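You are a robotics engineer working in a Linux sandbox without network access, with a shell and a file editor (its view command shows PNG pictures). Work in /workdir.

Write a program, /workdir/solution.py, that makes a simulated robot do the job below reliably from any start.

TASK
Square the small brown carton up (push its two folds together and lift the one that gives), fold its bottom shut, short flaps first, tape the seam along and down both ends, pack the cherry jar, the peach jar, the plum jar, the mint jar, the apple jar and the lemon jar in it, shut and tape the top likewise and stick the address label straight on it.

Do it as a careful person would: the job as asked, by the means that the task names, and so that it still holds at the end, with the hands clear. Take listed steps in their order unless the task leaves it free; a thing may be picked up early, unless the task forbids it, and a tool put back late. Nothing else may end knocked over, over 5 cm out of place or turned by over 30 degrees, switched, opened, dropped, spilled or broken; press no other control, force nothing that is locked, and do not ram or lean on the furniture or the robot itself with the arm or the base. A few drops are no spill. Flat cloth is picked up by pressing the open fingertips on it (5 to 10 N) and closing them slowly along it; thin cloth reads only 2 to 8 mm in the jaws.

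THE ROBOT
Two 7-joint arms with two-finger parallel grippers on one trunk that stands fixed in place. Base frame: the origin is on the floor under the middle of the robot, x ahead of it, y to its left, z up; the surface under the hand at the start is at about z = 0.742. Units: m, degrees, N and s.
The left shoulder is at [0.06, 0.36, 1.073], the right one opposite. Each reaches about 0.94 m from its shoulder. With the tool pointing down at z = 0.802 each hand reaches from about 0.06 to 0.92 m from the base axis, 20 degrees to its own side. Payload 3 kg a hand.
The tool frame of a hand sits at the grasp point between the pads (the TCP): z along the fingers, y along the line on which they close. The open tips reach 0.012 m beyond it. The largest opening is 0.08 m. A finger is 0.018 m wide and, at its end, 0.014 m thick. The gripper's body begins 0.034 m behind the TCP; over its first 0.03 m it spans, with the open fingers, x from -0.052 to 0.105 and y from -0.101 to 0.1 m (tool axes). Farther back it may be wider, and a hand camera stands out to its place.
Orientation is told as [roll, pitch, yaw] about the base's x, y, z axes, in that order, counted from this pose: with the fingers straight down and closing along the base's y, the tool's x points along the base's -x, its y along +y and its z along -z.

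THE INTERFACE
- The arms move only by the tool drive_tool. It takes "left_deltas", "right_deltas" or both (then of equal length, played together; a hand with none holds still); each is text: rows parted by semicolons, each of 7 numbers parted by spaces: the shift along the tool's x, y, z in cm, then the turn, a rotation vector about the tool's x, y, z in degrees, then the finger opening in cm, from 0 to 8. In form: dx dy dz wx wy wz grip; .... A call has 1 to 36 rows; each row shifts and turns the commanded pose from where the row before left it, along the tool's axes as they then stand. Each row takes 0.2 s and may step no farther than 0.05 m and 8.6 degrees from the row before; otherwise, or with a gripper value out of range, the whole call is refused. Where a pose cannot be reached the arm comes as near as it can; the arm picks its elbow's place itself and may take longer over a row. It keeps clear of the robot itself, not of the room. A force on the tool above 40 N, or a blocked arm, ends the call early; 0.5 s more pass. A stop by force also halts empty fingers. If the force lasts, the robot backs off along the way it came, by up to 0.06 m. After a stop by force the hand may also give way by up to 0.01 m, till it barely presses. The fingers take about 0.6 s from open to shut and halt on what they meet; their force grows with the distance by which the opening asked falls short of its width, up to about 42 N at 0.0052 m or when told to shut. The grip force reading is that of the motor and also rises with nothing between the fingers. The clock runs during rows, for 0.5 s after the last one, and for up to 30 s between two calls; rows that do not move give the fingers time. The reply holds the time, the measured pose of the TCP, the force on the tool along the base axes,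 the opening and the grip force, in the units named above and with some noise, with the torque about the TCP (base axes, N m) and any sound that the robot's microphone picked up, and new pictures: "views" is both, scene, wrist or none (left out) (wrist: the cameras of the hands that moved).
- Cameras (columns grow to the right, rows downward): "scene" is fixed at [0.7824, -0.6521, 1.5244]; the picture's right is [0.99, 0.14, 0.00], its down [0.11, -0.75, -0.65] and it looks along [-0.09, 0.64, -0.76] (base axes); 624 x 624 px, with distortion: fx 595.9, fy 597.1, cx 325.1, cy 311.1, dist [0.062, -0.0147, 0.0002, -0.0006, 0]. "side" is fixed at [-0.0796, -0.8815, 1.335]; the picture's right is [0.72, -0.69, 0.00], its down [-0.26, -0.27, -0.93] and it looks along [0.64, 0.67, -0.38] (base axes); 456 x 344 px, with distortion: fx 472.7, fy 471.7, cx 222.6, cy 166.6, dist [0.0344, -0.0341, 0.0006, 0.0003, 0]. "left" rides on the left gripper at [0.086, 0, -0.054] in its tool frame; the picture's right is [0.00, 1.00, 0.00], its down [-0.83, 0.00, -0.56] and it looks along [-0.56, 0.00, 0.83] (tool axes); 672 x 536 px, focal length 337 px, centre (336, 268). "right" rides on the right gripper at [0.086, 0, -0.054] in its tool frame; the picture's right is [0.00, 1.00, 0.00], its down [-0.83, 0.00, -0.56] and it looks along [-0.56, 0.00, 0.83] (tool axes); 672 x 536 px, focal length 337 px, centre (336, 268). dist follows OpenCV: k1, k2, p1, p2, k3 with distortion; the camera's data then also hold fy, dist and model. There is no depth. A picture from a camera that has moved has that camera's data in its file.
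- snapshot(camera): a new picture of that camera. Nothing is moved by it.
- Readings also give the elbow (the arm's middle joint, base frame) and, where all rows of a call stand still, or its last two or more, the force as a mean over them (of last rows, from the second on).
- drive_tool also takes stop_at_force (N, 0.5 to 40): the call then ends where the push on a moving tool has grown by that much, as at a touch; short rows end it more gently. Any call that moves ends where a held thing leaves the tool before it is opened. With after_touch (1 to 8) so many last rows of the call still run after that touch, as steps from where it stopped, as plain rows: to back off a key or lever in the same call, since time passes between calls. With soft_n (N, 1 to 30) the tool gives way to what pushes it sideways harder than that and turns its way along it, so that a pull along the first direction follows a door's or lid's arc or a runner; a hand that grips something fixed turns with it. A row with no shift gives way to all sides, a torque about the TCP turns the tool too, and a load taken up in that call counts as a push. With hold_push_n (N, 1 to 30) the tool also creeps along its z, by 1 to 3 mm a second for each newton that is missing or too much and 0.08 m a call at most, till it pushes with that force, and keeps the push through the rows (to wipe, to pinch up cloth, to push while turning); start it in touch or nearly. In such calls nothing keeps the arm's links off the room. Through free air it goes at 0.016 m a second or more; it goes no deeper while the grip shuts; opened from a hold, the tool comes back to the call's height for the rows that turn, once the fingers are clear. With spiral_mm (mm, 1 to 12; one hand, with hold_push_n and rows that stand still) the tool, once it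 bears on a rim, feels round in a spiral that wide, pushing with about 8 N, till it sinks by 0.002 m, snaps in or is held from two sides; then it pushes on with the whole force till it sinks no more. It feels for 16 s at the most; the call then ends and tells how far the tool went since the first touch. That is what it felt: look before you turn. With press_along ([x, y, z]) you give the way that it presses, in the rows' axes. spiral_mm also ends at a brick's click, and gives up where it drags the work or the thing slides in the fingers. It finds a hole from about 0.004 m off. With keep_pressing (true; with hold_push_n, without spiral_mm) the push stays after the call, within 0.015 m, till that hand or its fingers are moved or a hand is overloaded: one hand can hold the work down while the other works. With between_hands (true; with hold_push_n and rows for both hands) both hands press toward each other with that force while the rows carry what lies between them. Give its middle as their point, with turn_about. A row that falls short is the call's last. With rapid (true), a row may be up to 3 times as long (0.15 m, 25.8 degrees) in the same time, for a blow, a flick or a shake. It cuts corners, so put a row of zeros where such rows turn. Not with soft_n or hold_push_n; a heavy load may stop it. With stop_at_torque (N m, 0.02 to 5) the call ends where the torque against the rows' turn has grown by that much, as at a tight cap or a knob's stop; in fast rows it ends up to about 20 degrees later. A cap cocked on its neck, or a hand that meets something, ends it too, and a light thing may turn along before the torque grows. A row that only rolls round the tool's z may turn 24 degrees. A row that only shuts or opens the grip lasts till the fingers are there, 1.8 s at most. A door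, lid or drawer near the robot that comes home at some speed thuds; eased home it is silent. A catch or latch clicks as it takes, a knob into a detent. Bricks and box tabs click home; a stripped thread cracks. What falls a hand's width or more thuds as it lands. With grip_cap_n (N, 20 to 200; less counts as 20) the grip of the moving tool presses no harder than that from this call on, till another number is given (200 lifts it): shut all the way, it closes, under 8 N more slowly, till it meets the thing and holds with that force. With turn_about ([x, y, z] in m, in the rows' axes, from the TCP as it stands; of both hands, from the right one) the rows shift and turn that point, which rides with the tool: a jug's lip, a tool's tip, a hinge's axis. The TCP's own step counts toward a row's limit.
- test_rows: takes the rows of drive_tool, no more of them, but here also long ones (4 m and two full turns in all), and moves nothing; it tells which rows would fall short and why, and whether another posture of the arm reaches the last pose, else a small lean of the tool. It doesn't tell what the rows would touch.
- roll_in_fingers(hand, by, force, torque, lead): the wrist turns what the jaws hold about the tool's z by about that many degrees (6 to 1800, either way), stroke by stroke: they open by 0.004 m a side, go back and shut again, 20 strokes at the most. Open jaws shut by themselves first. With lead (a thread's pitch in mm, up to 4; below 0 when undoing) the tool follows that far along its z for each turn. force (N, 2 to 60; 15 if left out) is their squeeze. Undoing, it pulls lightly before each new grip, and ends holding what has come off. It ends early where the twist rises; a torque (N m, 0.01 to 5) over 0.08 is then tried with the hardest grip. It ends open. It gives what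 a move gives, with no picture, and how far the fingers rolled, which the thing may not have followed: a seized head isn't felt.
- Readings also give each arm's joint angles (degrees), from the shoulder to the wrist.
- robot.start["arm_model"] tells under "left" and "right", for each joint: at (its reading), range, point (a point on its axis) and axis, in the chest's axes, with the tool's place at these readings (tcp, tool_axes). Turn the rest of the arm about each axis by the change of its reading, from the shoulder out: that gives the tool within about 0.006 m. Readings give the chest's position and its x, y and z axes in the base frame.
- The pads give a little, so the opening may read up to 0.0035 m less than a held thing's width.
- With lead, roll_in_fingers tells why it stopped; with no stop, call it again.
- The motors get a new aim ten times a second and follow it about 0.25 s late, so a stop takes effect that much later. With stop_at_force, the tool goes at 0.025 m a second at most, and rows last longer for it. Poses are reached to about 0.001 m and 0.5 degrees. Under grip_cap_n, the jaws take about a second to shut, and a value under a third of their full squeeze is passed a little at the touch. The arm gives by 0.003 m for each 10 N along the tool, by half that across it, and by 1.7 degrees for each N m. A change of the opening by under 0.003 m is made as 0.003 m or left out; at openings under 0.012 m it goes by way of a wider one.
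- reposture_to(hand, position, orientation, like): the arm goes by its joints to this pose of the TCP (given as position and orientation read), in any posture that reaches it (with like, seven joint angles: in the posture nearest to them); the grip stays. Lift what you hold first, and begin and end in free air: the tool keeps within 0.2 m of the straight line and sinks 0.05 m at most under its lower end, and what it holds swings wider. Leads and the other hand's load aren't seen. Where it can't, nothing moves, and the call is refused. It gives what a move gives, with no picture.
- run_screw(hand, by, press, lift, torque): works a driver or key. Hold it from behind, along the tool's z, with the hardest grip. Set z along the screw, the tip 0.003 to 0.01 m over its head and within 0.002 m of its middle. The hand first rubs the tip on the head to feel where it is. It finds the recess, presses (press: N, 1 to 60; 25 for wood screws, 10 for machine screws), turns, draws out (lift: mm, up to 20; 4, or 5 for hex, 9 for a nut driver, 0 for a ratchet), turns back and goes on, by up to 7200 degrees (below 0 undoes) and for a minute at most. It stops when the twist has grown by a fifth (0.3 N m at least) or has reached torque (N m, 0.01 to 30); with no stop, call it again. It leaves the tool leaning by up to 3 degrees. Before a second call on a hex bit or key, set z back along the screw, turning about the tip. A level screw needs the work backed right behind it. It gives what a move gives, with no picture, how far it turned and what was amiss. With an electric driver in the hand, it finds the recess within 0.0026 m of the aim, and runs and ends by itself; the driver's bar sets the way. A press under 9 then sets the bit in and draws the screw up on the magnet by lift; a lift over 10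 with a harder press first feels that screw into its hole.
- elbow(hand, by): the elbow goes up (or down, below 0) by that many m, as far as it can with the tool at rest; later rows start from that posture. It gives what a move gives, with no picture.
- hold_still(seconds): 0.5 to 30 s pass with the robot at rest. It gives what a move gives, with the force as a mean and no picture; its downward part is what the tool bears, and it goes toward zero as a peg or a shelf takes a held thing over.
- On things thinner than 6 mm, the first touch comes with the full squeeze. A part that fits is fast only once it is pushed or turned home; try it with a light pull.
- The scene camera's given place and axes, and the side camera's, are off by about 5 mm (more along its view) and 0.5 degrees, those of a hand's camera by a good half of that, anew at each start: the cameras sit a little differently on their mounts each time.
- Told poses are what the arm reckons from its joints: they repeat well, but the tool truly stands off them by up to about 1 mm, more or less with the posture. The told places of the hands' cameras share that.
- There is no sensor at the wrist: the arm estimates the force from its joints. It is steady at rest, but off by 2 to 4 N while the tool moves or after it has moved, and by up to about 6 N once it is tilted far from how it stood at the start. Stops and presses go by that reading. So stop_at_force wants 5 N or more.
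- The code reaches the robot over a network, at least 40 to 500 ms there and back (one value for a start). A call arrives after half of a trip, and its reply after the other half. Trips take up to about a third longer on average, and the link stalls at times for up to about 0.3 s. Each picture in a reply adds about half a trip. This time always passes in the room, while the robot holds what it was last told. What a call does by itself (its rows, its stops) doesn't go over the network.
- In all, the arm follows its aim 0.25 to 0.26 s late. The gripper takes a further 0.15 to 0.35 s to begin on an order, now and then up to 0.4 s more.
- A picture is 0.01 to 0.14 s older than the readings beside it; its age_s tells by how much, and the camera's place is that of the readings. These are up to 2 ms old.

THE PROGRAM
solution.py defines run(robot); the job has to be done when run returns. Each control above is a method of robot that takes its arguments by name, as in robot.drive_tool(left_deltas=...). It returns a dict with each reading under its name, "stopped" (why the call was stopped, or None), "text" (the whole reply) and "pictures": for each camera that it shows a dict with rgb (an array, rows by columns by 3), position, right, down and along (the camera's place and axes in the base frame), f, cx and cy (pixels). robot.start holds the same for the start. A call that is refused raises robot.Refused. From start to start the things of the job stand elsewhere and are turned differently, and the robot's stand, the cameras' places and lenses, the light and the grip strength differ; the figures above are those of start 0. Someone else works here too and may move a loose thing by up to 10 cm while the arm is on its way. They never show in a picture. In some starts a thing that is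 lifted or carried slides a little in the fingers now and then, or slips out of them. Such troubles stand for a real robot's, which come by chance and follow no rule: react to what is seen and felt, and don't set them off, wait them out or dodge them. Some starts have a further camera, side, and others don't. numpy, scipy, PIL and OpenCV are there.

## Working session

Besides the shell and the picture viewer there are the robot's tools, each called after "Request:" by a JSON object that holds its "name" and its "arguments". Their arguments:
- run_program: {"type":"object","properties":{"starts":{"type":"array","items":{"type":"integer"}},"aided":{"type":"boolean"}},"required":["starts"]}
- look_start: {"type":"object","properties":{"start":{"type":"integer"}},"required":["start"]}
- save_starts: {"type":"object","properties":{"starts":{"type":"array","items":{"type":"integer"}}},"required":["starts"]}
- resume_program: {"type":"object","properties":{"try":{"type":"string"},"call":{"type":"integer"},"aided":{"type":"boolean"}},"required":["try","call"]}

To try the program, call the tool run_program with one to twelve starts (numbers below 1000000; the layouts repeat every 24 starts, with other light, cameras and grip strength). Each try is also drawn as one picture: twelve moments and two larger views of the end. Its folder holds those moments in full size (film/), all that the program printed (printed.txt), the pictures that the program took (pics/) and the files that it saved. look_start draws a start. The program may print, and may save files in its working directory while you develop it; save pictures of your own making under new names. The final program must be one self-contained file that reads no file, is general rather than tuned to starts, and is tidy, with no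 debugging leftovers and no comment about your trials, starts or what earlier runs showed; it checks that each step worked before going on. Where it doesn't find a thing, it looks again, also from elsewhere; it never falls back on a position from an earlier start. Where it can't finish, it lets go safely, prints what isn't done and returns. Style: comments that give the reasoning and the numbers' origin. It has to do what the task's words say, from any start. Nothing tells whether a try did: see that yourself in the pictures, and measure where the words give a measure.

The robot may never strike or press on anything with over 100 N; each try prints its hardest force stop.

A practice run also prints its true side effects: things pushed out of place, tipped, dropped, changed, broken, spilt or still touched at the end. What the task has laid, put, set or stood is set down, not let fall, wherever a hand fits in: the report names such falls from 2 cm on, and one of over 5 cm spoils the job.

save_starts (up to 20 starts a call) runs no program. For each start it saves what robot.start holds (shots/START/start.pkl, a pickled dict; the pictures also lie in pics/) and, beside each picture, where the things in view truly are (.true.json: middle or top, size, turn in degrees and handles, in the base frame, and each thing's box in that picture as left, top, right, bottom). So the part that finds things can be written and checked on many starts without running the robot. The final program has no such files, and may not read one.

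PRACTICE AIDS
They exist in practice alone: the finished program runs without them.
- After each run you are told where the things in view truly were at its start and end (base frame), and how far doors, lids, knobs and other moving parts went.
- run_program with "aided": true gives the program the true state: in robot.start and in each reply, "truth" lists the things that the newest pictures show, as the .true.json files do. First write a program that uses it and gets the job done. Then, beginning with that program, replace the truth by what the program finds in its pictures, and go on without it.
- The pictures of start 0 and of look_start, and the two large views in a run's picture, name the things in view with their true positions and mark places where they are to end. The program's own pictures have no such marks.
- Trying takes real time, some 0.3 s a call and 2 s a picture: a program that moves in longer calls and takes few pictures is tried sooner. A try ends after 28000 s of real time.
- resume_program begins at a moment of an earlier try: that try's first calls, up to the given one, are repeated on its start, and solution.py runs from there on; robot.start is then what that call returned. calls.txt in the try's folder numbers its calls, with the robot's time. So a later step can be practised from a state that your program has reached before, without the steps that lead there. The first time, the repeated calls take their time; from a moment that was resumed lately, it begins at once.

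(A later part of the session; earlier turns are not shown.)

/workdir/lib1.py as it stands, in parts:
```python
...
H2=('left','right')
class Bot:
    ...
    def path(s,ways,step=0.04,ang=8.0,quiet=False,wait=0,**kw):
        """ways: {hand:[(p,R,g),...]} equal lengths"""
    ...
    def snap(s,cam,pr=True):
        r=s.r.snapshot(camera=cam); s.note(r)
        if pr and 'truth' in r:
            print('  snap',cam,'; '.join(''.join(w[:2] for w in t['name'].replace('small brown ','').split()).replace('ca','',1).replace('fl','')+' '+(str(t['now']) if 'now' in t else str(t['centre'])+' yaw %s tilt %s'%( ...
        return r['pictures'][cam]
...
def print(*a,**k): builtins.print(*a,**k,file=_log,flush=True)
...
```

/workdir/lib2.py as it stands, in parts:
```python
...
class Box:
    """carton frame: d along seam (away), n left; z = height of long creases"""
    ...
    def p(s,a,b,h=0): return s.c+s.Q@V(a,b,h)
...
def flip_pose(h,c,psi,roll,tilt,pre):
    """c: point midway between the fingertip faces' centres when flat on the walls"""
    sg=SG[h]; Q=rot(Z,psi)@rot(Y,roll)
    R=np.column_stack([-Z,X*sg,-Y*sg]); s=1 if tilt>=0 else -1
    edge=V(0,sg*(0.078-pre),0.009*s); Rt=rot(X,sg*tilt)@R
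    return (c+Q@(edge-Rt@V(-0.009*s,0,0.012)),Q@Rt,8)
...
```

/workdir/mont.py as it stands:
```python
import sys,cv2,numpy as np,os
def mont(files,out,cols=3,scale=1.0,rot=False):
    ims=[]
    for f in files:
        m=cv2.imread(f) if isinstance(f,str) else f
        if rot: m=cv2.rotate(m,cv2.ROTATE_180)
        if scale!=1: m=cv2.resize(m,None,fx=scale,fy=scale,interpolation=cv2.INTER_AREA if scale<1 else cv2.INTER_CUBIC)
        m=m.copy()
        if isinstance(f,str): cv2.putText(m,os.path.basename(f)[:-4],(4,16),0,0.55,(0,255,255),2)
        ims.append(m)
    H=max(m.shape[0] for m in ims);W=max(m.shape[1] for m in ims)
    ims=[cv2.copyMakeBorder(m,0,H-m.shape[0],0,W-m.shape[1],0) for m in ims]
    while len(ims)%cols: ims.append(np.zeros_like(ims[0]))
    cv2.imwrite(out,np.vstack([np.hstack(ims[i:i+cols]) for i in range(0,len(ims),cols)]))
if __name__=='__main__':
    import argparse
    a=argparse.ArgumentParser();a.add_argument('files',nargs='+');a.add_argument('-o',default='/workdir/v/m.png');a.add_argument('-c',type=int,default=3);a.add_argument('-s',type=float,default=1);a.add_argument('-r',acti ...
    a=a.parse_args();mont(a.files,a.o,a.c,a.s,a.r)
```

```bash
cd /workdir; cat lib1.py; cat lib2.py; cat solution.py
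```

```text
import numpy as np, cv2, time, pickle, json
from scipy.spatial.transform import Rotation as Rot
np.set_printoptions(precision=4,suppress=True,linewidth=200)
R0=np.diag([-1.,1.,-1.])
X,Y,Z=np.eye(3)
TZ=0.742
def rpy(r,p,y): return Rot.from_euler('xyz',[r,p,y],degrees=True).as_matrix()@R0
def rot(ax,deg): return Rot.from_rotvec(np.asarray(ax,float)/np.linalg.norm(ax)*np.radians(deg)).as_matrix()
def to_rpy(R): return Rot.from_matrix(R@R0.T).as_euler('xyz',degrees=True)
def V(*a): return np.array(a,float)
def unit(a): return a/np.linalg.norm(a)
def sind(a): return np.sin(np.radians(a))
def cosd(a): return np.cos(np.radians(a))
H2=('left','right')
class Bot:
    def __init__(s,robot):
        s.r=robot; s.last=robot.start; s.grip={h:min(8.0,robot.start[h+'_opening']*100) for h in H2}
        for h in H2:
            if robot.start[h+'_grip_force']>8: s.grip[h]=0.0
        s.T={}; s.note(robot.start); s.sync()
    def sync(s,hs=H2):
        s.cmd=getattr(s,'cmd',{})
        for h in hs: s.cmd[h]=s.pose(h)
    def note(s,r):
        for t in r.get('truth',[]): s.T[t['name'].replace('small brown ','')]=t
    def pose(s,h): return np.array(s.last[h+'_position']),rpy(*s.last[h+'_orientation'])
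    def show(s,hs=H2,tag=''):
        for h in hs: print(' ',tag,h[0],s.last[h+'_position'],s.last[h+'_orientation'],'F',s.last[h+'_wrist_force'],'T',s.last[h+'_torque'],'g',s.last[h+'_opening'],s.last[h+'_grip_force'],[round(q) for q in s.last[h+'_joint angles']],s.last['stopped'] or '',s.last.get('sound',''))
    def path(s,ways,step=0.04,ang=8.0,quiet=False,wait=0,**kw):
        """ways: {hand:[(p,R,g),...]} equal lengths"""
        hs=list(ways); cur={h:s.cmd[h] for h in hs}; seq={h:[] for h in hs}
        for i in range(len(ways[hs[0]])):
            n=1;tg={}
            for h in hs:
                p,R,g=ways[h][i]
                p=cur[h][0] if p is None else np.array(p,float); R=cur[h][1] if R is None else R
                if g is not None: s.grip[h]=g
                rv=Rot.from_matrix(cur[h][1].T@R).as_rotvec(); tg[h]=(p,R,rv)
                n=max(n,int(np.ceil(max(np.linalg.norm(p-cur[h][0])/step,np.degrees(np.linalg.norm(rv))/ang)-1e-6)))
            for h in hs:
                p,R,rv=tg[h]
                for k in range(1,n+1): seq[h].append((cur[h][0]+(p-cur[h][0])*k/n,cur[h][1]@Rot.from_rotvec(rv*k/n).as_matrix(),s.grip[h]))
                cur[h]=(p,R)
        for h in hs: seq[h]+= [seq[h][-1]]*wait
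        N=len(seq[hs[0]]); views=kw.pop('views',None); i=0
        while i<N:
            args={}
            for h in hs:
                p,R=s.cmd[h]; rows=[]
                for q,Q,g in seq[h][i:i+36]:
                    d=R.T@(q-p); w=Rot.from_matrix(R.T@Q).as_rotvec(degrees=True)
                    if np.linalg.norm(d)>0.0495: d*=0.0495/np.linalg.norm(d)
                    if np.linalg.norm(w)>8.55: w*=8.55/np.linalg.norm(w)
                    rows.append(' '.join('%.4f'%v for v in (*(d*100),*w,g))); p=p+R@d; R=R@Rot.from_rotvec(w,degrees=True).as_matrix()
                args[h+'_deltas']='; '.join(rows); s.cmd[h]=(p,R)
            i+=36
            if i>=N and views: args['views']=views
            s.last=s.r.drive_tool(**args,**kw); s.note(s.last)
            if s.last['stopped']:
                s.sync()
                if 'stop_at_force' not in kw: s.show(); raise SystemExit('stopped: '+s.last['stopped'])
                break
            if 'short' in s.last['text']: print('SHORT',[l for l in s.last['text'].split('\n') if 'short' in l]); s.show(); raise SystemExit('short')
            if 'hold_push_n' in kw or 'soft_n' in kw: s.sync(hs)
        if not quiet: s.show(hs)
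        return s.last
    def repost(s,h,p,R,like):
        s.last=s.r.reposture_to(hand=h,position=[float(v) for v in p],orientation=[float(v) for v in to_rpy(R)],like=[float(v) for v in like]); s.show([h],'RP'); s.cmd[h]=s.pose(h)
        if s.last['stopped']: raise SystemExit('stopped')
    def move(s,h,p=None,R=None,g=None,**kw): return s.path({h:[(p,R,g)]},**kw)
    def both(s,l,r,**kw): return s.path({'left':[l],'right':[r]},**kw)
    def snap(s,cam,pr=True):
        r=s.r.snapshot(camera=cam); s.note(r)
        if pr and 'truth' in r:
            print('  snap',cam,'; '.join(''.join(w[:2] for w in t['name'].replace('small brown ','').split()).replace('ca','',1).replace('fl','')+' '+(str(t['now']) if 'now' in t else str(t['centre'])+' yaw %s tilt %s'%(t.get('yaw'),t.get('tilt'))) for t in r['truth'] if 'carton' in t['name'] and 'inside' not in t['name']))
        return r['pictures'][cam]
    def still(s,t=0.5): s.last=s.r.hold_still(seconds=t); s.show(); return s.last
import builtins
_log=open('log.txt','w')
def print(*a,**k): builtins.print(*a,**k,file=_log,flush=True)
def move_jar(b,h,name,to,yaw=0,yaw2=None):
    c=V(*b.T[name+' jar']['centre']); R=rpy(0,0,yaw); R2=rpy(0,0,yaw if yaw2 is None else yaw2)
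    b.move(h,[c[0],c[1],0.86],R,g=7,quiet=True)
    b.move(h,[c[0],c[1],0.785],R,step=0.025,quiet=True)
    b.move(h,g=0,quiet=True,grip_cap_n=25); b.show([h])
    b.path({h:[([c[0],c[1],0.86],R,0),([to[0],to[1],0.86],R2,0)]},quiet=True)
    b.move(h,[to[0],to[1],0.7855],step=0.02,quiet=True,wait=1)
    b.move(h,g=7,quiet=True)
    b.move(h,[to[0],to[1],0.88],quiet=True)
from lib1 import *
HL,HW,FL=0.107,0.0765,0.076
SG={'left':1,'right':-1}
class Box:
    """carton frame: d along seam (away), n left; z = height of long creases"""
    def __init__(s,c,psi,z): s.c=V(c[0],c[1],z); s.psi=psi; s.Q=rot(Z,psi); s.d=s.Q@X; s.n=s.Q@Y
    def p(s,a,b,h=0): return s.c+s.Q@V(a,b,h)
    def R(s,yaw=0,roll=0,pitch=0): return s.Q@rot(Y,pitch)@rot(X,roll)@rpy(0,0,yaw)
def box_truth(b,z):
    b.snap('scene'); T=b.T
    t=T['carton']; f=V(*t['centre']); ph=T['carton left wall']['now']
    l=V(*T['carton left wall']['centre']); r=V(*T['carton right wall']['centre']); c=(l+r)/2
    psi=(np.degrees(np.arctan2(*(l-r)[1::-1]))+90)%180-90
    B=Box(c,psi,z); e=(c-f)*[1,1,0]; e=unit(e)*np.sign(e@B.n); B.ds=np.cross(e,Z); print('box',B.c,B.psi,'short normal',np.degrees(np.arctan2(B.ds[1],B.ds[0])))
    return B
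def tips(g=0,which=(1,-1)):
    return np.array([[x,s*(g/2+y),0.012] for s in which for x in(-0.009,0.009) for y in(0,0.014)])
def touch(p,nrm,R,T):
    """TCP so that the tip corners T touch the plane (p,nrm), nearest corners at p"""
    t=T@R.T; k=t@nrm; w=np.exp(-(k-k.min())/0.002); m=(w@t)/w.sum()
    return p-m-nrm*(k.min()-m@nrm)
def on_flap(hinge,out,al,s,R,T,side=1,tilt=None):
    """al inward positive; side 1: outer face, -1: inner face"""
    if tilt is not None and al<-tilt:
        f=-out*sind(al)+Z*cosd(al); f2=out*sind(tilt)+Z*cosd(tilt); nrm=out*cosd(tilt)-Z*sind(tilt)
        return touch(hinge+f*FL-f2*(FL-s)+nrm*0.0015,nrm,R,T)
    f=-out*sind(al)+Z*cosd(al); nrm=(out*cosd(al)+Z*sind(al))*side
    return touch(hinge+f*s+nrm*0.0015,nrm,R,T)
def splay(b,B,top=150):
    def at(h,al,up=0):
        sg=SG[h]; R=B.R(-90*sg,-sg*np.interp(al,[-10,40],[15,0]))
        return (on_flap(B.p(0,sg*HW),B.n*sg,-al,0.06,R,tips(),-1)+Z*up,R,0)
    b.path({h:[at(h,-9,0.08),at(h,-9)] for h in H2})
    b.path({h:[at(h,a) for a in np.arange(0,top+1,10)] for h in H2},wait=8); b.snap('scene')
    b.path({h:[at(h,a) for a in np.arange(top,59,-15)]+[at(h,60,0.1)] for h in H2}); b.snap('scene')
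def crease_shorts(b,B,top=112):
    def at(h,al,up=0):
        sg=SG[h]
        R=B.R(-180,-np.interp(al,[0,80],[25,8]),0) if h=='left' else B.R(0,np.interp(al,[0,80],[10,8]),-20)
        return (on_flap(B.p(sg*HL,0,-0.0035),B.ds*sg,al,np.interp(al,[0,100],[0.055,0.047]),R,tips())+Z*up,R,0)
    b.path({h:[at(h,-24,0.09),at(h,-24)] for h in H2})
    b.path({h:[at(h,a) for a in np.linspace(0,top,12)] for h in H2},wait=12); b.snap('scene')
    b.path({h:[at(h,a) for a in np.arange(top,29,-15)]+[at(h,30,0.1)] for h in H2}); b.snap('scene')

def up(b,hs=H2):
    for h in hs: b.last=b.r.elbow(hand=h,by=0.3)
def close_longs(b,B,rest=-88):
    R=B.R(90); hp=touch(B.p(0,-0.072,0.0015),Z,R,tips(0.08))
    b.both((B.p(-0.02,0.2,0.15),B.R(-90,-30),8),(hp+Z*0.1,R,8)); up(b)
    b.path({'right':[(hp+Z*0.05,R,8),(hp,R,8),(hp-Z*0.008,R,8)]},step=0.015,wait=2); b.snap('scene')
    def F(h,al,out=0,up=0):
        sg=SG[h]; R=B.R(-90*sg,-sg*np.interp(al,[0,80],[30,40 if sg>0 else 33]))
        s=np.interp(al,[-30,20],[0.062,0.042 if sg>0 else 0.05])
        return (on_flap(B.p(-0.025 if sg>0 else 0.035,HW*sg),B.n*sg,al,s,R,tips(0.08),1,30)+B.n*sg*out+Z*up,R,8)
    b.path({'left':[F('left',rest,0.025,0.06),F('left',rest,0.025)]})
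    b.path({'left':[F('left',a) for a in np.linspace(rest,90,19)]+[F('left',90,0,-0.006)]},wait=2); b.snap('scene')
    b.path({'right':[(hp+Z*0.05-B.n*0.02,R,8),F('right',rest,0.025,0.06),F('right',rest,0.025)]})
    b.path({'right':[F('right',a) for a in np.linspace(rest,90,19)]+[F('right',90,0,-0.003)]},wait=2); b.snap('scene')
    p0,R0,_=F('right',90,0,-0.003); piv=B.p(0.035-0.047,-(HW-0.05),0.0015)
    def tw(a,lift,dz=0):
        Q=rot(Z,a)@rot(B.n,-lift); return (piv+Q@(p0-piv)+Z*dz,Q@R0,8)
    b.path({'right':[tw(0,3),tw(8,3),tw(16,3),tw(24,3),tw(33,3),tw(33,0),tw(33,0,-0.005)]},wait=2); b.snap('scene')
    b.path({'left':[F('left',90,0.01,0.015),F('left',90,0.12,0.08)]}); b.snap('scene'); b.still()

GU=0.05
ROLLER=V(0.232-GU,0.035,0); RR=0.0115
def gun_R(B,th):
    u=B.d*cosd(th)-Z*sind(th); v=-Z*cosd(th)-B.d*sind(th)
    return np.column_stack([u,-v,-B.n])
def gun_at(B,a,h,th,y=0):
    R=gun_R(B,th); return (B.p(a,y,h)-R@ROLLER,R,0)
def take_gun(b,c,yaw):
    Q=rot(Z,yaw); R=rpy(0,0,yaw-180); p=V(c[0],c[1],0.771)+Q@V(GU,0,0)
    b.repost('left',p+Z*0.2,R,[12,28,-10,100,8,55,-172]); b.path({'left':[(p+Z*0.05,R,5),(p,R,5)]},step=0.025,wait=1)
    b.move('left',g=0,grip_cap_n=200,wait=2)
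    b.path({'left':[(p+Z*0.02,R,0)]},step=0.01,quiet=True);b.move('left',p+Z*0.15,step=0.03); return p,R
def heard(b): print('   ',[l for l in b.last['text'].split('\n') if 'heard' in l])
def gunchk(b):
    b.T.pop('red tape gun',None); b.snap('scene',False); t=b.T.get('red tape gun')
    if t: p,R=b.pose('left'); print('    gun',(R.T@(V(*t['centre'])-p)*1000).round(),(R.T@(V(*t['handles'][0])-p)*1000).round(),t['yaw'],t['tilt'],'ctn',b.T['carton']['centre'],b.T['carton']['yaw'])
def tape(b,B,tail=0.055):
    gunchk(b)
    b.path({'left':[(V(0.62,0.27,1.1),rot(Y,35)@b.cmd['left'][1],0),gun_at(B,-0.125,0.06,90,0.08)]}); gunchk(b)
    b.path({'left':[gun_at(B,-0.135,0.03,90),gun_at(B,-0.135,-tail,90)]})
    b.path({'left':[gun_at(B,-.113,-tail,90)]},step=0.005,wait=2); heard(b); gunchk(b)
    b.path({'left':[gun_at(B,-.113,-0.008,90)]},step=0.008,wait=2); heard(b)
    b.path({'left':[gun_at(B,-.115,.004,92),gun_at(B,-.113,.012,94),gun_at(B,-.107,.016,96),gun_at(B,-.099,.015,98),gun_at(B,-.097,.012,100)]},step=0.008,wait=2); heard(b); gunchk(b)
    b.path({'left':[gun_at(B,-.075,.0105,100)]},step=0.008,wait=2); heard(b); gunchk(b)
    R=B.R(90,38); hp=touch(B.p(0.0,-0.068,0.0015),Z,R,tips(0.08))
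    p,R0=b.cmd['right']
    b.path({'right':[(p+V(0,0,.02),R0,8),(hp+Z*0.025,R,8),(hp,R,8),(hp-Z*0.005,R,8)]},step=0.02,wait=2)
    b.path({'left':[gun_at(B,.0,.0105,104),gun_at(B,.05,.0095,115),gun_at(B,.095,.008,138)]},step=0.012,ang=5,wait=2); heard(b); gunchk(b)
    b.path({'left':[gun_at(B,.108,.009,138),gun_at(B,.12,.01,138),gun_at(B,.126,.004,138),gun_at(B,.125,-.008,138),gun_at(B,.117,-.016,138)]},step=0.005,wait=2); heard(b)
    for h in (-.035,-tail): b.path({'left':[gun_at(B,.116,h,138)]},step=0.007,wait=2); heard(b)
    gunchk(b)
    for th,a in ((134,.116),(130,.117),(126,.119),(122,.121),(118,.122),(114,.123)):
        b.path({'left':[gun_at(B,a,-tail,th)]},ang=2,wait=2); heard(b)
        if 'snap' in b.last['text']: break
    b.path({'left':[gun_at(B,.135,-tail,th),gun_at(B,.14,0.04,115)]},step=0.02); heard(b)
    b.path({'left':[gun_at(B,.05,0.08,90,0.1)]}); heard(b); gunchk(b)
    return hp,R
def flip_pose(h,c,psi,roll,tilt,pre):
    """c: point midway between the fingertip faces' centres when flat on the walls"""
    sg=SG[h]; Q=rot(Z,psi)@rot(Y,roll)
    R=np.column_stack([-Z,X*sg,-Y*sg]); s=1 if tilt>=0 else -1
    edge=V(0,sg*(0.078-pre),0.009*s); Rt=rot(X,sg*tilt)@R
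    return (c+Q@(edge-Rt@V(-0.009*s,0,0.012)),Q@Rt,8)
def flip(b,B,B2,fake=False):
    c=B.p(0,0,-0.0455); hi=V(B2.c[0],B2.c[1],0.96); c2=V(B2.c[0],B2.c[1],0.742+0.047)
    for h in H2:
        p,R,_=flip_pose(h,c+Z*0.14,B.psi,0,42,-0.04); b.repost(h,p,R,[10,15,0,115,70*SG[h]**2,45,-160])
    W=lambda *a:{h:[flip_pose(h,*x) for x in a] for h in H2}
    b.path(W((c,B.psi,0,42,-0.02),(c,B.psi,0,42,-0.004)),step=0.02)
    b.path(W((c,B.psi,0,42,0.004)),step=0.003,wait=2); b.snap('scene')
    b.path(W(*[(c+(hi-c)*t,B.psi+(B2.psi-B.psi)*t,0,42*min(1,1.25*(1-t)),0.004) for t in np.linspace(0.1,1,10)]),wait=1); b.snap('scene')
    b.path(W(*[(hi,B2.psi,r,0,0.004) for r in np.linspace(0,90,13)[1:]]),wait=1); b.snap('scene')
    b.path(W(*[(hi,B2.psi,r,0,0.004) for r in np.linspace(90,180,13)[1:]]),wait=1); b.snap('scene')
    b.path(W(*[(hi+(c2+Z*0.02-hi)*t,B2.psi,180,-38*min(1,1.2*t),0.004) for t in np.linspace(0.1,1,10)]),wait=1)
    b.path(W((c2,B2.psi,180,-38,0.004)),step=0.005,wait=2); b.snap('scene')
    b.path(W((c2,B2.psi,180,-38,-0.015),(c2+Z*0.2,B2.psi,180,-38,-0.04))); b.snap('scene')
import sys; sys.path.insert(0,'/workdir')
from lib2 import *
def st(b): b.snap('scene',False); t=b.T['carton']; print('      ',t['centre'],t['yaw'],t['tilt'],[l for l in b.last['text'].split('\n') if 'heard' in l])
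def run(robot,fake=False):
    b=Bot(robot); B=Box((0.651,-0.004),29,0.9085); c=B.p(0,0,-0.0455)
    W=lambda *a:{h:[flip_pose(h,*x) for x in a] for h in H2}
    b.path(W((c,B.psi,0,42,0.005)),step=0.003,wait=2)
    b.path(W((c+Z*0.01,B.psi,0,42,0.005)),step=0.005,wait=2); st(b)
    b.path(W((c+Z*0.02,B.psi,0,42,0.005)),step=0.005,wait=2); st(b)
    for t in(32,22,12,2):
        b.path(W((c+Z*(0.02+(42-t)*0.001),B.psi,0,t,0.005)),ang=3,wait=2); st(b)
```

```bash
cd /workdir; cat sim.py; cat kin.py; cat vt.py; cat lg rp crop.py
```

```text
"""offline kinematic stand-in for the robot: postures, reach, arm-arm and arm-wall clearance"""
import numpy as np, kin
from kin import Rot,Arm,rot
from scipy.spatial import cKDTree
R0=np.diag([-1.,1,-1])
def boxpts(x,y,z,d=0.008):
    g=[np.linspace(a,b,max(2,int((b-a)/d)+1)) for a,b in(x,y,z)]
    P=np.stack(np.meshgrid(*g,indexing='ij'),-1).reshape(-1,3)
    on=np.zeros(len(P),bool)
    for i in range(3): on|=(P[:,i]==g[i][0])|(P[:,i]==g[i][-1])
    return P[on]
def _body():
    B=boxpts((-.031,.031),(-.1,.1),(-.1,-.034)); B[:,0]*=np.interp(abs(B[:,1]),[0.03,0.1],[1,0.65])
    a=np.linspace(0,6.28,24); W=np.array([[.045*np.cos(t),.045*np.sin(t),z] for t in a for z in np.arange(-.2,-.1,.012)])
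    return np.vstack([B,boxpts((-.052,-.028),(-.016,.016),(-.077,-.04)),boxpts((.079,.105),(-.013,.013),(-.075,-.049)),boxpts((.03,.08),(-.01,.01),(-.085,-.07)),W])
BODY=_body()
def fingers(g):
    F=boxpts((-.009,.009),(0,1),(-.034,.012),0.006); F=F[(F[:,1]==0)|(F[:,1]==1)]; F[:,1]=g/2+F[:,1]*np.interp(F[:,2],[-.02,.008],[.026,.014])
    return np.vstack([F,F*[1,-1,1]])
def links(A,q):
    p,R,P,Ax=A.fk(q,True); S=[]
    for a,b,r in((1,2,.06),(2,3,.06)):
        for t in np.linspace(0,1,7): S.append([*(P[a]+(P[b]-P[a])*t),r])
    sg=1 if A.h=='right' else -1; f=-sg*Ax[4]; y=Ax[5]*sg
    for k in(-.055,0,.055): S.append([*(P[3]+Ax[3]*k),.055])
    for t,k,r in((.34,0,.058),(.3,0,.058),(.25,0,.058),(.2,.02,.055),(.15,.05,.045),(.1,.075,.04),(.05,.085,.042),(0,.08,.05),(0,.04,.048),(0,0,.048)): S.append([*(P[4]+f*t+y*k),r])
    for t in(.03,.07,.11,.14): S.append([*(P[6]-R[:,2]*t),.047])
    return np.array(S),p,R,P
class Fake:
    def __init__(s,start=kin.S,wall=0.53,q=None):
        s.A={h:Arm(h,start) for h in('left','right')}; s.q={h:np.array(q[h] if q else start[h+'_joint angles'],float) for h in s.A}
        s.g={h:0.08 for h in s.A}; s.cmd={h:s.A[h].fk(s.q[h]) for h in s.A}; s.wall=wall; s.start=s.reply(); s.extra=None; s.env=None; s.n=0; s.verbose=True
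    def reply(s):
        r={'stopped':None,'text':'','clock':0,'pictures':{}}
        for h in s.A:
            p,R=s.cmd[h]; r[h+'_position']=list(np.round(p,4)); r[h+'_orientation']=list(Rot.from_matrix(R@R0.T).as_euler('xyz',degrees=True))
            r[h+'_wrist_force']=r[h+'_torque']=[0,0,0]; r[h+'_opening']=s.g[h]; r[h+'_grip_force']=0; r[h+'_joint angles']=list(s.q[h]); r[h+'_elbow']=list(s.A[h].fk(s.q[h],True)[2][3])
        return r
    def measure(s,m):
        L={h:links(s.A[h],s.q[h]) for h in s.A}; H={h:np.vstack([BODY,fingers(s.g[h])])@L[h][2].T+L[h][1] for h in s.A}
        if s.extra is not None: H['left']=np.vstack([H['left'],s.extra@L['left'][2].T+L['left'][1]])
        l,r=L['left'][0],L['right'][0]
        d=min((np.linalg.norm(l[:,None,:3]-r[None,:,:3],axis=2)-l[:,3:]-r[:,3]).min(),(cKDTree(H['left']).query(r[:,:3])[0]-r[:,3]).min(),(cKDTree(H['right']).query(l[:,:3])[0]-l[:,3]).min(),cKDTree(H['left']).query(H['right'][::2])[0].min())
        v={'arms':d,'wall':s.wall-max((l[7:,1]+l[7:,3]).max(),H['left'][:,1].max())}
        for h in s.A:
            v[h[0]+'lim']=np.minimum(s.q[h]-s.A[h].lim[:,0],s.A[h].lim[:,1]-s.q[h]).min()/1000; v[h[0]+'q4']=s.q[h][3]/1000; v[h[0]+'q6']=s.q[h][5]/1000
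            v[h[0]+'z']=min(H[h][:len(BODY),2].min(),(L[h][0][:,2]-L[h][0][:,3]).min())-0.742
            if s.env: v[h[0]+'env']=s.env(H[h][:len(BODY)])
        for k in v: m[k]=min(m.get(k,9),v[k])
    def say(s,m,tag):
        s.n+=1
        if s.verbose: print('%3d'%s.n,tag,' '.join('%s %d'%(k,v*1000) for k,v in m.items() if k in('arms','wall') or (k[0] in tag and v<{'lim':.012,'q4':.055,'q6':.012,'z':.08,'env':.02}[k[1:]])),*[h[0]+str(np.round(s.q[h]).astype(int).tolist()).replace(' ','') for h in s.A if h[0] in tag])
    def drive_tool(s,left_deltas=None,right_deltas=None,**k):
        rows={h:[[float(v) for v in r.split()] for r in d.split(';')] for h,d in(('left',left_deltas),('right',right_deltas)) if d}; m={}; bad=''
        for i in range(len(next(iter(rows.values())))):
            for h in rows:
                r=rows[h][i]; p,R=s.cmd[h]
                for t in(.5,1):
                    c=(p+R@np.array(r[:3])/100*t,R@Rot.from_rotvec(np.array(r[3:6])*t,degrees=True).as_matrix())
                    s.q[h],ok=s.A[h].ik(*c,s.q[h])
                s.cmd[h]=c; s.g[h]=r[6]/100
                if not ok and h not in bad: bad+=' FAIL %s ROW %d'%(h,i)
            s.measure(m)
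        s.say(m,''.join(h[0] for h in rows)+bad.upper()); return s.reply()
    def elbow(s,hand,by):
        A=s.A[hand]; q=s.q[hand]; z0=A.fk(q,True)[2][3][2]; m={}
        for _ in range(150):
            p,R,P,Ax=A.fk(q,True); n=np.linalg.svd(np.vstack([np.cross(Ax,p-P).T,Ax.T]))[2][-1]
            c=[A.ik(*s.cmd[hand],q+sg*2*n)[0] for sg in(1,-1)]; zs=[A.fk(x,True)[2][3][2]*np.sign(by) for x in c]; i=int(np.argmax(zs))
            if zs[i]<=P[3][2]*np.sign(by)+1e-5 or abs(P[3][2]-z0)>=abs(by): break
            q=c[i]
        s.q[hand]=q; s.measure(m); s.say(m,hand[0]+' ELBOW'); return s.reply()
    def reposture_to(s,hand,position,orientation,like):
        c=(np.array(position),kin.rpy(*orientation)); q,ok=s.A[hand].ik(*c,np.array(like,float),pull=np.array(like,float)); q0=s.q[hand]; m={}
        for t in np.linspace(0,1,10): s.q[hand]=q0+(q-q0)*t; s.measure(m)
        s.cmd[hand]=c; s.say(m,hand[0]+' REPOST'+('' if ok else ' FAIL')); return s.reply()
    def hold_still(s,seconds): return s.reply()
    def snapshot(s,camera): return {'pictures':{camera:None}}

GUN=np.vstack([boxpts((-.11,.015),(-.011,.011),(-.018,.018)),boxpts((.0,.125),(-.045,.015),(.022,.028)),np.array([[.081+.051*np.cos(t),-.023+.051*np.sin(t),z] for t in np.linspace(0,6.28,30) for z in(-.026,0,.022)]),boxpts((.125,.194),(.01,.047),(-.027,.028))])
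def clear(ql,qr,extra=None,g=(0.022,0.08)):
    f=Fake(q={'left':ql,'right':qr}); f.extra=extra; f.g={'left':g[0],'right':g[1]}; m={}; f.measure(m); return round(m['arms']*1000),round(m['wall']*1000)
import numpy as np, pickle
from scipy.spatial.transform import Rotation as Rot
from scipy.optimize import least_squares
R0=np.diag([-1.,1.,-1.]); X,Y,Z=np.eye(3)
def rpy(r,p,y): return Rot.from_euler('xyz',[r,p,y],degrees=True).as_matrix()@R0
def rot(ax,deg):
    ax=np.asarray(ax,float); ax=ax/np.linalg.norm(ax); a=np.radians(deg)
    K=np.array([[0,-ax[2],ax[1]],[ax[2],0,-ax[0]],[-ax[1],ax[0],0]]); return np.eye(3)+np.sin(a)*K+(1-np.cos(a))*K@K
S=pickle.load(open('/workdir/shots/0/start.pkl','rb'))
class Arm:
    def __init__(s,h,start=S):
        m=start['arm_model'][h]; c=np.array(start['chest position'])
        s.at=np.array(m['at']); s.lim=np.array(m['range']); s.pt=np.array(m['point'])+c; s.ax=np.array(m['axis']); s.tcp=np.array(m['tcp'])+c; s.R=np.array(m['tool_axes']).T
        u,_,vt=np.linalg.svd(s.R); s.R=u@vt; s.h=h
    def fk(s,q,full=False):
        R=np.eye(3); t=np.zeros(3); P=[];A=[]
        for i in range(7):
            P.append(R@s.pt[i]+t); A.append(R@s.ax[i])
            Q=rot(s.ax[i],q[i]-s.at[i]); t=t+R@(s.pt[i]-Q@s.pt[i]); R=R@Q
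        if full: return R@s.tcp+t,R@s.R,np.array(P),np.array(A)
        return R@s.tcp+t,R@s.R
    def ik(s,p,R,q0,it=60,pull=None,margin=3):
        q=np.array(q0,float)
        for k in range(it):
            p1,R1,P,A=s.fk(q,True)
            e=np.r_[p-p1,0.3*Rot.from_matrix(R@R1.T).as_rotvec()]
            if np.linalg.norm(e)<2e-4 and (pull is None or k>20): return q,True
            J=np.vstack([np.cross(A,p1-P).T,0.3*A.T])
            lo=q<=s.lim[:,0]+margin+1e-6; hi=q>=s.lim[:,1]-margin-1e-6
            for _ in range(2):
                Jp=J.T@np.linalg.inv(J@J.T+1e-4*np.eye(6)); d=Jp@e
                if pull is not None and k<=20: d+=0.3*(np.eye(7)-Jp@J)@np.radians(pull-q)
                bad=(lo&(d<0))|(hi&(d>0))
                if not bad.any(): break
                J=J.copy(); J[:,bad]=0
            d*=min(1,0.4/np.abs(d).max()); q=np.clip(q+np.degrees(d),s.lim[:,0]+margin,s.lim[:,1]-margin)
        return q,False
    def all(s,p,R,n=40,seed=0):
        rng=np.random.default_rng(seed); out=[]
        for _ in range(n):
            q0=rng.uniform(s.lim[:,0],s.lim[:,1]); q0[1]=abs(q0[1])*0.8; q0[0]*=0.5
            q,ok=s.ik(np.array(p,float),R,q0)
            if ok: out.append((q,s.fk(q,True)[2]))
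        return out
    def report(s,p,R,n=60,k=8):
        o=[(q,P) for q,P in s.all(p,R,n) if abs(q[0])<125]
        o.sort(key=lambda a:a[1][3][1])
        for q,P in o[::max(1,len(o)//k)]: print('   ',np.round(q).astype(int),'elbow',np.round(P[3],2),'wrist',np.round(P[4],2))
        if not o: print('    none')
def frame(z,x):
    z=np.array(z,float);z/=np.linalg.norm(z);x=np.array(x,float);x=x-z*(x@z);x/=np.linalg.norm(x);return np.stack([x,np.cross(z,x),z],1)
def follow(A,q,poses,n=20,pr=True):
    q=np.array(q,float); p0,Ra=A.fk(q); out=[]
    for p,R in poses:
        rv=Rot.from_matrix(R@Ra.T).as_rotvec(); good=True; ey=[]; mg=99; jump=0
        for t in np.linspace(0,1,n+1)[1:]:
            q1,ok=A.ik(p0+(np.array(p)-p0)*t,Rot.from_rotvec(rv*t).as_matrix()@Ra,q); good&=ok; jump=max(jump,np.abs(q1-q).max()); q=q1
            P=A.fk(q,True)[2]; ey.append(abs(P[2:4,1]).max()); mg=min(mg,np.minimum(q-A.lim[:,0],A.lim[:,1]-q).min()); out.append(q)
        p0,Ra=np.array(p),R
        if pr: print('  ',np.round(q).astype(int),'ok' if good else 'FAIL','elbow',np.round(P[3],2),'max|y| %.2f margin %d jump %d'%(max(ey),mg,jump))
    return out
import numpy as np, cv2, json, pickle, glob
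def load(path):
    path=path.replace('.png','').replace('.json','')
    c=json.load(open(path+'.json'))
    c={k:(np.array(v,float) if isinstance(v,list) else v) for k,v in c.items()}
    c['rgb']=cv2.imread(path+'.png')[:,:,::-1].copy()
    return c
def proj(c,P):
    P=np.asarray(P,float); d=P-c['position']
    z=d@c['along']; x=d@c['right']/z; y=d@c['down']/z
    if 'dist' in c:
        k1,k2,p1,p2,k3=c['dist']; r2=x*x+y*y; s=1+k1*r2+k2*r2*r2+k3*r2**3
        x,y=x*s+2*p1*x*y+p2*(r2+2*x*x), y*s+p1*(r2+2*y*y)+2*p2*x*y
    uv=np.stack([c['cx']+c['f']*x,c['cy']+c.get('fy',c['f'])*y],-1)
    uv[z<0.01]=-1e4
    return uv
def ray(c,uv):
    uv=np.asarray(uv,float)
    x=(uv[...,0]-c['cx'])/c['f']; y=(uv[...,1]-c['cy'])/c.get('fy',c['f'])
    if 'dist' in c:
        k1,k2,p1,p2,k3=c['dist']; x0,y0=x,y
        for _ in range(6):
            r2=x*x+y*y; s=1+k1*r2+k2*r2*r2+k3*r2**3
            x=(x0-2*p1*x*y-p2*(r2+2*x*x))/s; y=(y0-p1*(r2+2*y*y)-2*p2*x*y)/s
    return x[...,None]*c['right']+y[...,None]*c['down']+c['along']
def onz(c,uv,z):
    d=ray(c,uv); t=(z-c['position'][2])/d[...,2]
    return c['position']+t[...,None]*d
def tri(obs):
    A=np.zeros((3,3));b=np.zeros(3)
    for c,uv in obs:
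        d=ray(c,uv);d/=np.linalg.norm(d);M=np.eye(3)-np.outer(d,d);A+=M;b+=M@c['position']
    return np.linalg.solve(A,b)
def ortho(c,z,x0,x1,y0,y1,res=0.001,grid=0.1):
    xs=np.arange(x1,x0,-res); ys=np.arange(y1,y0,-res)
    P=np.stack([*np.meshgrid(xs,ys,indexing='ij'),np.full((len(xs),len(ys)),z)],-1)
    uv=proj(c,P).astype(np.float32)
    m=cv2.remap(c['rgb'][:,:,::-1].copy(),uv[...,0],uv[...,1],cv2.INTER_LINEAR)
    if grid:
        for x in np.arange(np.ceil(x0/grid)*grid,x1,grid):
            r=int(round((x1-x)/res)); m[r:r+1,::3]=(255,255,0); cv2.putText(m,'%.2f'%x,(0,r),0,0.4,(0,255,255),1)
        for y in np.arange(np.ceil(y0/grid)*grid,y1,grid):
            r=int(round((y1-y)/res)); m[::3,r:r+1]=(255,255,0); cv2.putText(m,'%.2f'%y,(r,12),0,0.4,(0,255,255),1)
    return m
#!/bin/bash
# show log of newest run
d=$(ls -d /workdir/runs/* | tail -1); echo $d; cut -c1-${W:-190} $d/log.txt | ${@:-cat}
#!/bin/bash
# last calls of the newest run
d=$(ls -d /workdir/runs/* | tail -1); tail -${1:-1} $d/calls.txt | cut -c1-26 | tr '\n' ';'
import sys,cv2,glob,numpy as np
from mont import mont
# crop.py N [scale]: last N scene/side pictures of newest run, cropped round the carton
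d=sorted(glob.glob('/workdir/runs/*'))[-1]; n=int(sys.argv[1]); s=float(sys.argv[2]) if len(sys.argv)>2 else 1.4
ims=[]
for f in sorted(glob.glob(d+'/pics/*.png'))[-n:]:
    m=cv2.imread(f)
    if 'scene' in f: m=m[110:390,130:490]
    elif 'side' in f: m=cv2.resize(m[50:236,60:300],(360,280),interpolation=cv2.INTER_CUBIC)
    else: m=cv2.resize(cv2.rotate(m,cv2.ROTATE_180),(360,280),interpolation=cv2.INTER_AREA)
    m=cv2.resize(m,None,fx=s,fy=s,interpolation=cv2.INTER_CUBIC); cv2.putText(m,f.split('/')[-1][:-4],(4,16),0,0.55,(0,255,255),2); ims.append(m)
mont(ims,'/workdir/v/m.png',cols=min(len(ims),int(sys.argv[3]) if len(sys.argv)>3 else 2))
```

View /workdir/start0/pics/000_scene.png

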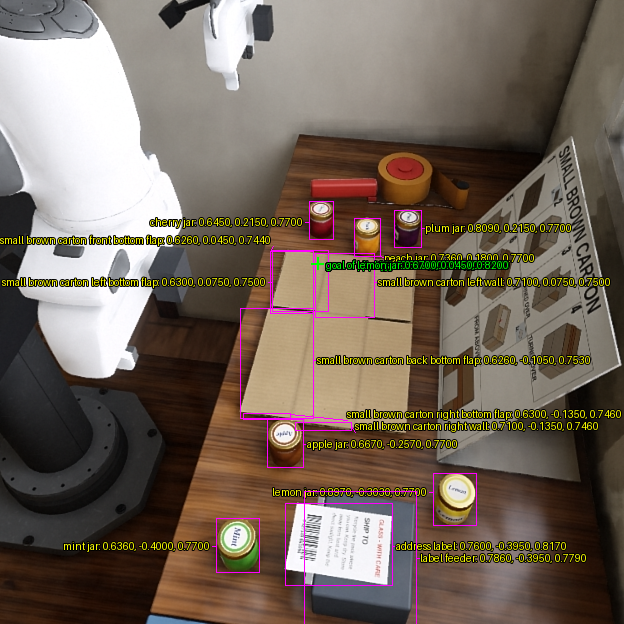

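```bash
cd /workdir; W=200 ./lg; ./rp 8; ls runs | tail -5; ls runs/042*/ runs/042*/pics; cat runs/042*/*.txt | tail -40 | cut -c1-250
```

```text
/workdir/runs/042_start0
   l [0.6072, 0.0774, 0.8732] [0.2, -48.0, -61.0] F [-4.5, 9.4, 0.8] T [0.11, 0.45, -0.2] g 0.08 0.1 [28, 24, -2, 122, 108, 27, -134]  
   r [0.6971, -0.0862, 0.8754] [-0.2, -48.0, 119.2] F [5.0, -9.3, -3.0] T [0.21, 0.24, 0.0] g 0.08 0.1 [3, 49, 13, 79, 38, 72, -124]  
   l [0.6075, 0.0772, 0.8828] [0.2, -48.0, -61.0] F [-4.2, 9.8, -0.8] T [-0.05, 0.33, -0.27] g 0.08 0.1 [28, 23, -1, 122, 106, 26, -132]  
   r [0.6974, -0.0865, 0.8845] [-0.1, -48.0, 119.1] F [4.6, -8.6, -3.1] T [0.08, 0.22, 0.02] g 0.08 0.1 [3, 48, 13, 79, 38, 73, -124]  
       [0.689, -0.072, 0.863] 29.0 90 []
   l [0.6077, 0.0776, 0.893] [0.2, -48.0, -61.1] F [-4.1, 11.0, -0.9] T [-0.12, 0.27, -0.29] g 0.08 0.0 [28, 21, -1, 123, 104, 26, -130]  
   r [0.6964, -0.0866, 0.8947] [-0.7, -48.1, 119.4] F [5.8, -10.3, -2.4] T [0.11, 0.17, 0.21] g 0.08 0.1 [2, 47, 14, 80, 38, 73, -124]  
       [0.689, -0.072, 0.863] 29.0 90 []
   l [0.6081, 0.0778, 0.9005] [-0.2, -57.7, -61.0] F [-3.2, 10.2, 0.5] T [0.09, 0.26, -0.31] g 0.08 0.0 [25, 20, -2, 125, 116, 36, -142]  
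   r [0.6968, -0.0866, 0.9016] [-0.9, -57.8, 119.4] F [6.5, -10.8, -0.4] T [0.18, 0.15, 0.26] g 0.08 0.1 [0, 51, 15, 76, 44, 80, -126]  
       [0.689, -0.072, 0.863] 29.0 90 []
   l [0.608, 0.0758, 0.9094] [0.1, -67.9, -61.3] F [-1.5, 7.9, 3.1] T [-0.14, 0.19, -0.23] g 0.08 0.0 [22, 20, -2, 128, 123, 47, -151]  
   r [0.6959, -0.0837, 0.9108] [-0.6, -68.0, 119.4] F [5.3, -7.9, 2.5] T [-0.03, 0.27, 0.14] g 0.08 0.1 [-3, 55, 18, 72, 48, 86, -126]  
       [0.688, -0.072, 0.863] 29.0 90 []
   l [0.6087, 0.0748, 0.9151] [0.0, -77.9, -61.1] F [-0.8, 7.8, -0.9] T [0.0, 0.11, -0.46] g 0.08 0.1 [20, 22, -2, 130, 128, 59, -157]  
   r [0.6952, -0.0834, 0.9162] [-2.0, -78.1, 120.7] F [5.9, -7.6, -0.6] T [-0.05, 0.12, 0.19] g 0.08 0.1 [-6, 60, 21, 69, 52, 92, -126]  
       [0.689, -0.072, 0.868] 29.0 90 []
   l [0.6086, 0.0751, 0.9229] [1.1, -88.1, -62.4] F [-1.4, 9.9, 0.4] T [-0.01, 0.21, -0.43] g 0.08 0.0 [17, 24, -2, 131, 131, 71, -161]  
   r [0.6951, -0.0839, 0.9245] [-11.3, -88.1, 129.9] F [5.9, -10.2, 0.1] T [-0.24, 0.1, -0.06] g 0.08 0.1 [-9, 65, 24, 65, 56, 98, -126]  
       [0.688, -0.073, 0.878] 29.0 90 []
195 387.7 s drive_tool;196 387.8 s snapshot;197 389.7 s drive_tool;198 389.8 s snapshot;199 391.7 s drive_tool;200 391.8 s snapshot;201 393.7 s drive_tool;202 393.8 s snapshot;038_start0
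039_start0
040_start0
041_start0
042_start0
runs/042_start0/:
calls.txt
film
film.png
log.txt
pics
printed.txt
solution.py

runs/042_start0/pics:
241_scene.json
241_scene.png
243_scene.json
243_scene.png
245_scene.json
245_scene.png
247_scene.json
247_scene.png
249_scene.json
249_scene.png
251_scene.json
251_scene.png
183 367.8 s snapshot
184 368.0 s snapshot
185 370.4 s drive_tool
186 372.2 s drive_tool
187 375.7 s reposture_to
188 378.4 s reposture_to
189 380.9 s drive_tool
190 382.7 s drive_tool
191 384.1 s drive_tool
192 384.2 s snapshot
193 385.7 s drive_tool
194 385.8 s snapshot
195 387.7 s drive_tool
196 387.8 s snapshot
197 389.7 s drive_tool
198 389.8 s snapshot
199 391.7 s drive_tool
200 391.8 s snapshot
201 393.7 s drive_tool
202 393.8 s snapshot
   l [0.6072, 0.0774, 0.8732] [0.2, -48.0, -61.0] F [-4.5, 9.4, 0.8] T [0.11, 0.45, -0.2] g 0.08 0.1 [28, 24, -2, 122, 108, 27, -134]  
   r [0.6971, -0.0862, 0.8754] [-0.2, -48.0, 119.2] F [5.0, -9.3, -3.0] T [0.21, 0.24, 0.0] g 0.08 0.1 [3, 49, 13, 79, 38, 72, -124]  
   l [0.6075, 0.0772, 0.8828] [0.2, -48.0, -61.0] F [-4.2, 9.8, -0.8] T [-0.05, 0.33, -0.27] g 0.08 0.1 [28, 23, -1, 122, 106, 26, -132]  
   r [0.6974, -0.0865, 0.8845] [-0.1, -48.0, 119.1] F [4.6, -8.6, -3.1] T [0.08, 0.22, 0.02] g 0.08 0.1 [3, 48, 13, 79, 38, 73, -124]  
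       [0.689, -0.072, 0.863] 29.0 90 []
   l [0.6077, 0.0776, 0.893] [0.2, -48.0, -61.1] F [-4.1, 11.0, -0.9] T [-0.12, 0.27, -0.29] g 0.08 0.0 [28, 21, -1, 123, 104, 26, -130]  
   r [0.6964, -0.0866, 0.8947] [-0.7, -48.1, 119.4] F [5.8, -10.3, -2.4] T [0.11, 0.17, 0.21] g 0.08 0.1 [2, 47, 14, 80, 38, 73, -124]  
       [0.689, -0.072, 0.863] 29.0 90 []
   l [0.6081, 0.0778, 0.9005] [-0.2, -57.7, -61.0] F [-3.2, 10.2, 0.5] T [0.09, 0.26, -0.31] g 0.08 0.0 [25, 20, -2, 125, 116, 36, -142]  
   r [0.6968, -0.0866, 0.9016] [-0.9, -57.8, 119.4] F [6.5, -10.8, -0.4] T [0.18, 0.15, 0.26] g 0.08 0.1 [0, 51, 15, 76, 44, 80, -126]  
       [0.689, -0.072, 0.863] 29.0 90 []
   l [0.608, 0.0758, 0.9094] [0.1, -67.9, -61.3] F [-1.5, 7.9, 3.1] T [-0.14, 0.19, -0.23] g 0.08 0.0 [22, 20, -2, 128, 123, 47, -151]  
   r [0.6959, -0.0837, 0.9108] [-0.6, -68.0, 119.4] F [5.3, -7.9, 2.5] T [-0.03, 0.27, 0.14] g 0.08 0.1 [-3, 55, 18, 72, 48, 86, -126]  
       [0.688, -0.072, 0.863] 29.0 90 []
   l [0.6087, 0.0748, 0.9151] [0.0, -77.9, -61.1] F [-0.8, 7.8, -0.9] T [0.0, 0.11, -0.46] g 0.08 0.1 [20, 22, -2, 130, 128, 59, -157]  
   r [0.6952, -0.0834, 0.9162] [-2.0, -78.1, 120.7] F [5.9, -7.6, -0.6] T [-0.05, 0.12, 0.19] g 0.08 0.1 [-6, 60, 21, 69, 52, 92, -126]  
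       [0.689, -0.072, 0.868] 29.0 90 []
   l [0.6086, 0.0751, 0.9229] [1.1, -88.1, -62.4] F [-1.4, 9.9, 0.4] T [-0.01, 0.21, -0.43] g 0.08 0.0 [17, 24, -2, 131, 131, 71, -161]  
   r [0.6951, -0.0839, 0.9245] [-11.3, -88.1, 129.9] F [5.9, -10.2, 0.1] T [-0.24, 0.1, -0.06] g 0.08 0.1 [-9, 65, 24, 65, 56, 98, -126]  
       [0.688, -0.073, 0.878] 29.0 90 []
```

```bash
cd /workdir
cat > solution.py <<'E'
import sys; sys.path.insert(0,'/workdir')
from lib2 import *
def st(b): b.snap('scene',False); t=b.T['carton']; print('      ',t['centre'],t['yaw'],t['tilt'],[l for l in b.last['text'].split('\n') if 'heard' in l])
def run(robot,fake=False):
    b=Bot(robot); B=Box((0.651,-0.004),29,0.9085); c=B.p(0,0,-0.0455)
    W=lambda *a:{h:[flip_pose(h,*x) for x in a] for h in H2}
    for t in (30,20,12,5):
        b.path(W((c,B.psi,0,t,-0.004)),quiet=True)
        b.path(W((c,B.psi,0,t,0.005)),step=0.003,wait=2)
        b.path(W((c+Z*0.012,B.psi,0,t,0.005)),step=0.005,wait=2); print('tilt',t); st(b)
        if t>5: b.path(W((c,B.psi,0,t,0.005),(c,B.psi,0,t,-0.004)),step=0.005,quiet=True)
    for t in(12,20,28,36,44):
        b.path(W((c+Z*0.012,B.psi,0,t,0.005)),ang=3,wait=2); print('tilt',t); st(b)
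E
```

```text
(no output)
```

Request:
{"name": "resume_program", "arguments": {"try": "041_start0", "call": 189, "aided": true}}

```text
start 0: the program ran to its end; ended at 412 s after 29 calls; force stops 0; side effects: gift carton is still touched; gift carton back is still touched; picture: runs/043_start0/film.png
truly, at the start (base frame, m): small brown carton middle [0.71, 0.045, 0.744], turned -90.0 degrees; cherry jar middle [0.645, 0.215, 0.77], turned -105.0 degrees; small brown carton inside top [0.67, 0.045, 0.82], turned -90.0 degrees; peach jar middle [0.736, 0.18, 0.77], turned -87.0 degrees; plum jar middle [0.809, 0.215, 0.77], turned -91.0 degrees; mint jar middle [0.636, -0.4, 0.77], turned -87.0 degrees; apple jar middle [0.667, -0.257, 0.77], turned -166.0 degrees; lemon jar middle [0.897, -0.303, 0.77], turned -11.0 degrees; address label middle [0.76, -0.395, 0.817], turned -90.0 degrees; small brown carton left bottom flap middle [0.63, 0.075, 0.75], turned to 0.0 degrees (shut 90.0, open 0.0); small brown carton front bottom flap middle [0.626, 0.045, 0.744], turned to 0.0 degrees (shut 90.0, open 0.0); small brown carton right bottom flap middle [0.63, -0.135, 0.746], turned to -0.0 degrees (shut 90.0, open 0.0); small brown carton back bottom flap middle [0.626, -0.105, 0.753], turned to 0.0 degrees (shut 90.0, open 0.0); small brown carton left wall middle [0.71, 0.075, 0.75], turned to 2.0 degrees (shut 90.0, open 0.0); label feeder middle [0.786, -0.395, 0.779], turned -90.0 degrees; small brown carton right wall middle [0.71, -0.135, 0.746], turned to 2.0 degrees (shut 90.0, open 0.0)
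truly, at the end (base frame, m): small brown carton middle [0.686, -0.073, 0.863], turned 29.0 degrees; cherry jar middle [0.584, 0.4, 0.77], turned -105.0 degrees; small brown carton inside top [0.649, -0.006, 0.903], turned 29.0 degrees; peach jar middle [0.661, 0.41, 0.77], turned -117.0 degrees; plum jar middle [0.585, 0.252, 0.77], turned -91.0 degrees; mint jar middle [0.681, -0.55, 0.77], turned -87.0 degrees; apple jar middle [0.6, -0.55, 0.77], turned -166.0 degrees; lemon jar middle [0.897, -0.303, 0.77], turned -11.0 degrees; address label middle [0.76, -0.395, 0.817], turned -90.0 degrees; small brown carton back wall middle [0.611, 0.06, 0.863], turned to 89.5 degrees (shut 90.0, open 0.0); small brown carton front bottom flap middle [0.668, -0.04, 0.909], turned to 90.2 degrees (shut 90.0, open 0.0); small brown carton back bottom flap middle [0.629, 0.027, 0.909], turned to 90.2 degrees (shut 90.0, open 0.0); small brown carton back top flap middle [0.611, 0.06, 0.78], turned to 0.9 degrees (shut 90.0, open 0.0); small brown carton front top flap middle [0.686, -0.073, 0.78], turned to 1.1 degrees (shut 90.0, open 0.0); small brown carton right bottom flap middle [0.709, 0.026, 0.905], turned to 89.9 degrees (shut 90.0, open 0.0); small brown carton left bottom flap middle [0.588, -0.039, 0.905], turned to 89.9 degrees (shut 90.0, open 0.0)
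truly, parts that move: small brown carton left bottom flap turns from 90 (shut) to 0 (open) degrees: 0 at the start, 0 to 90 on the way, 89.9 at the end; small brown carton front bottom flap turns from 90 (shut) to 0 (open) degrees: 0 at the start, 0 to 90.3 on the way, 90.2 at the end; small brown carton right bottom flap turns from 90 (shut) to 0 (open) degrees: -0 at the start, -0 to 90 on the way, 89.9 at the end; small brown carton back bottom flap turns from 90 (shut) to 0 (open) degrees: 0 at the start, 0 to 90.3 on the way, 90.2 at the end; small brown carton left wall turns from 90 (shut) to 0 (open) degrees: 2 at the start, 2 to 2 on the way, 2 at the end; small brown carton right wall turns from 90 (shut) to 0 (open) degrees: 2 at the start, 2 to 90.5 on the way, 90.5 at the end; small brown carton back wall turns from 90 (shut) to 0 (open) degrees: 89.5 at the start, 89.5 to 89.5 on the way, 89.5 at the end; small brown carton front top flap turns from 90 (shut) to 0 (open) degrees: 1.8 at the start, 1.1 to 1.8 on the way, 1.1 at the end
```

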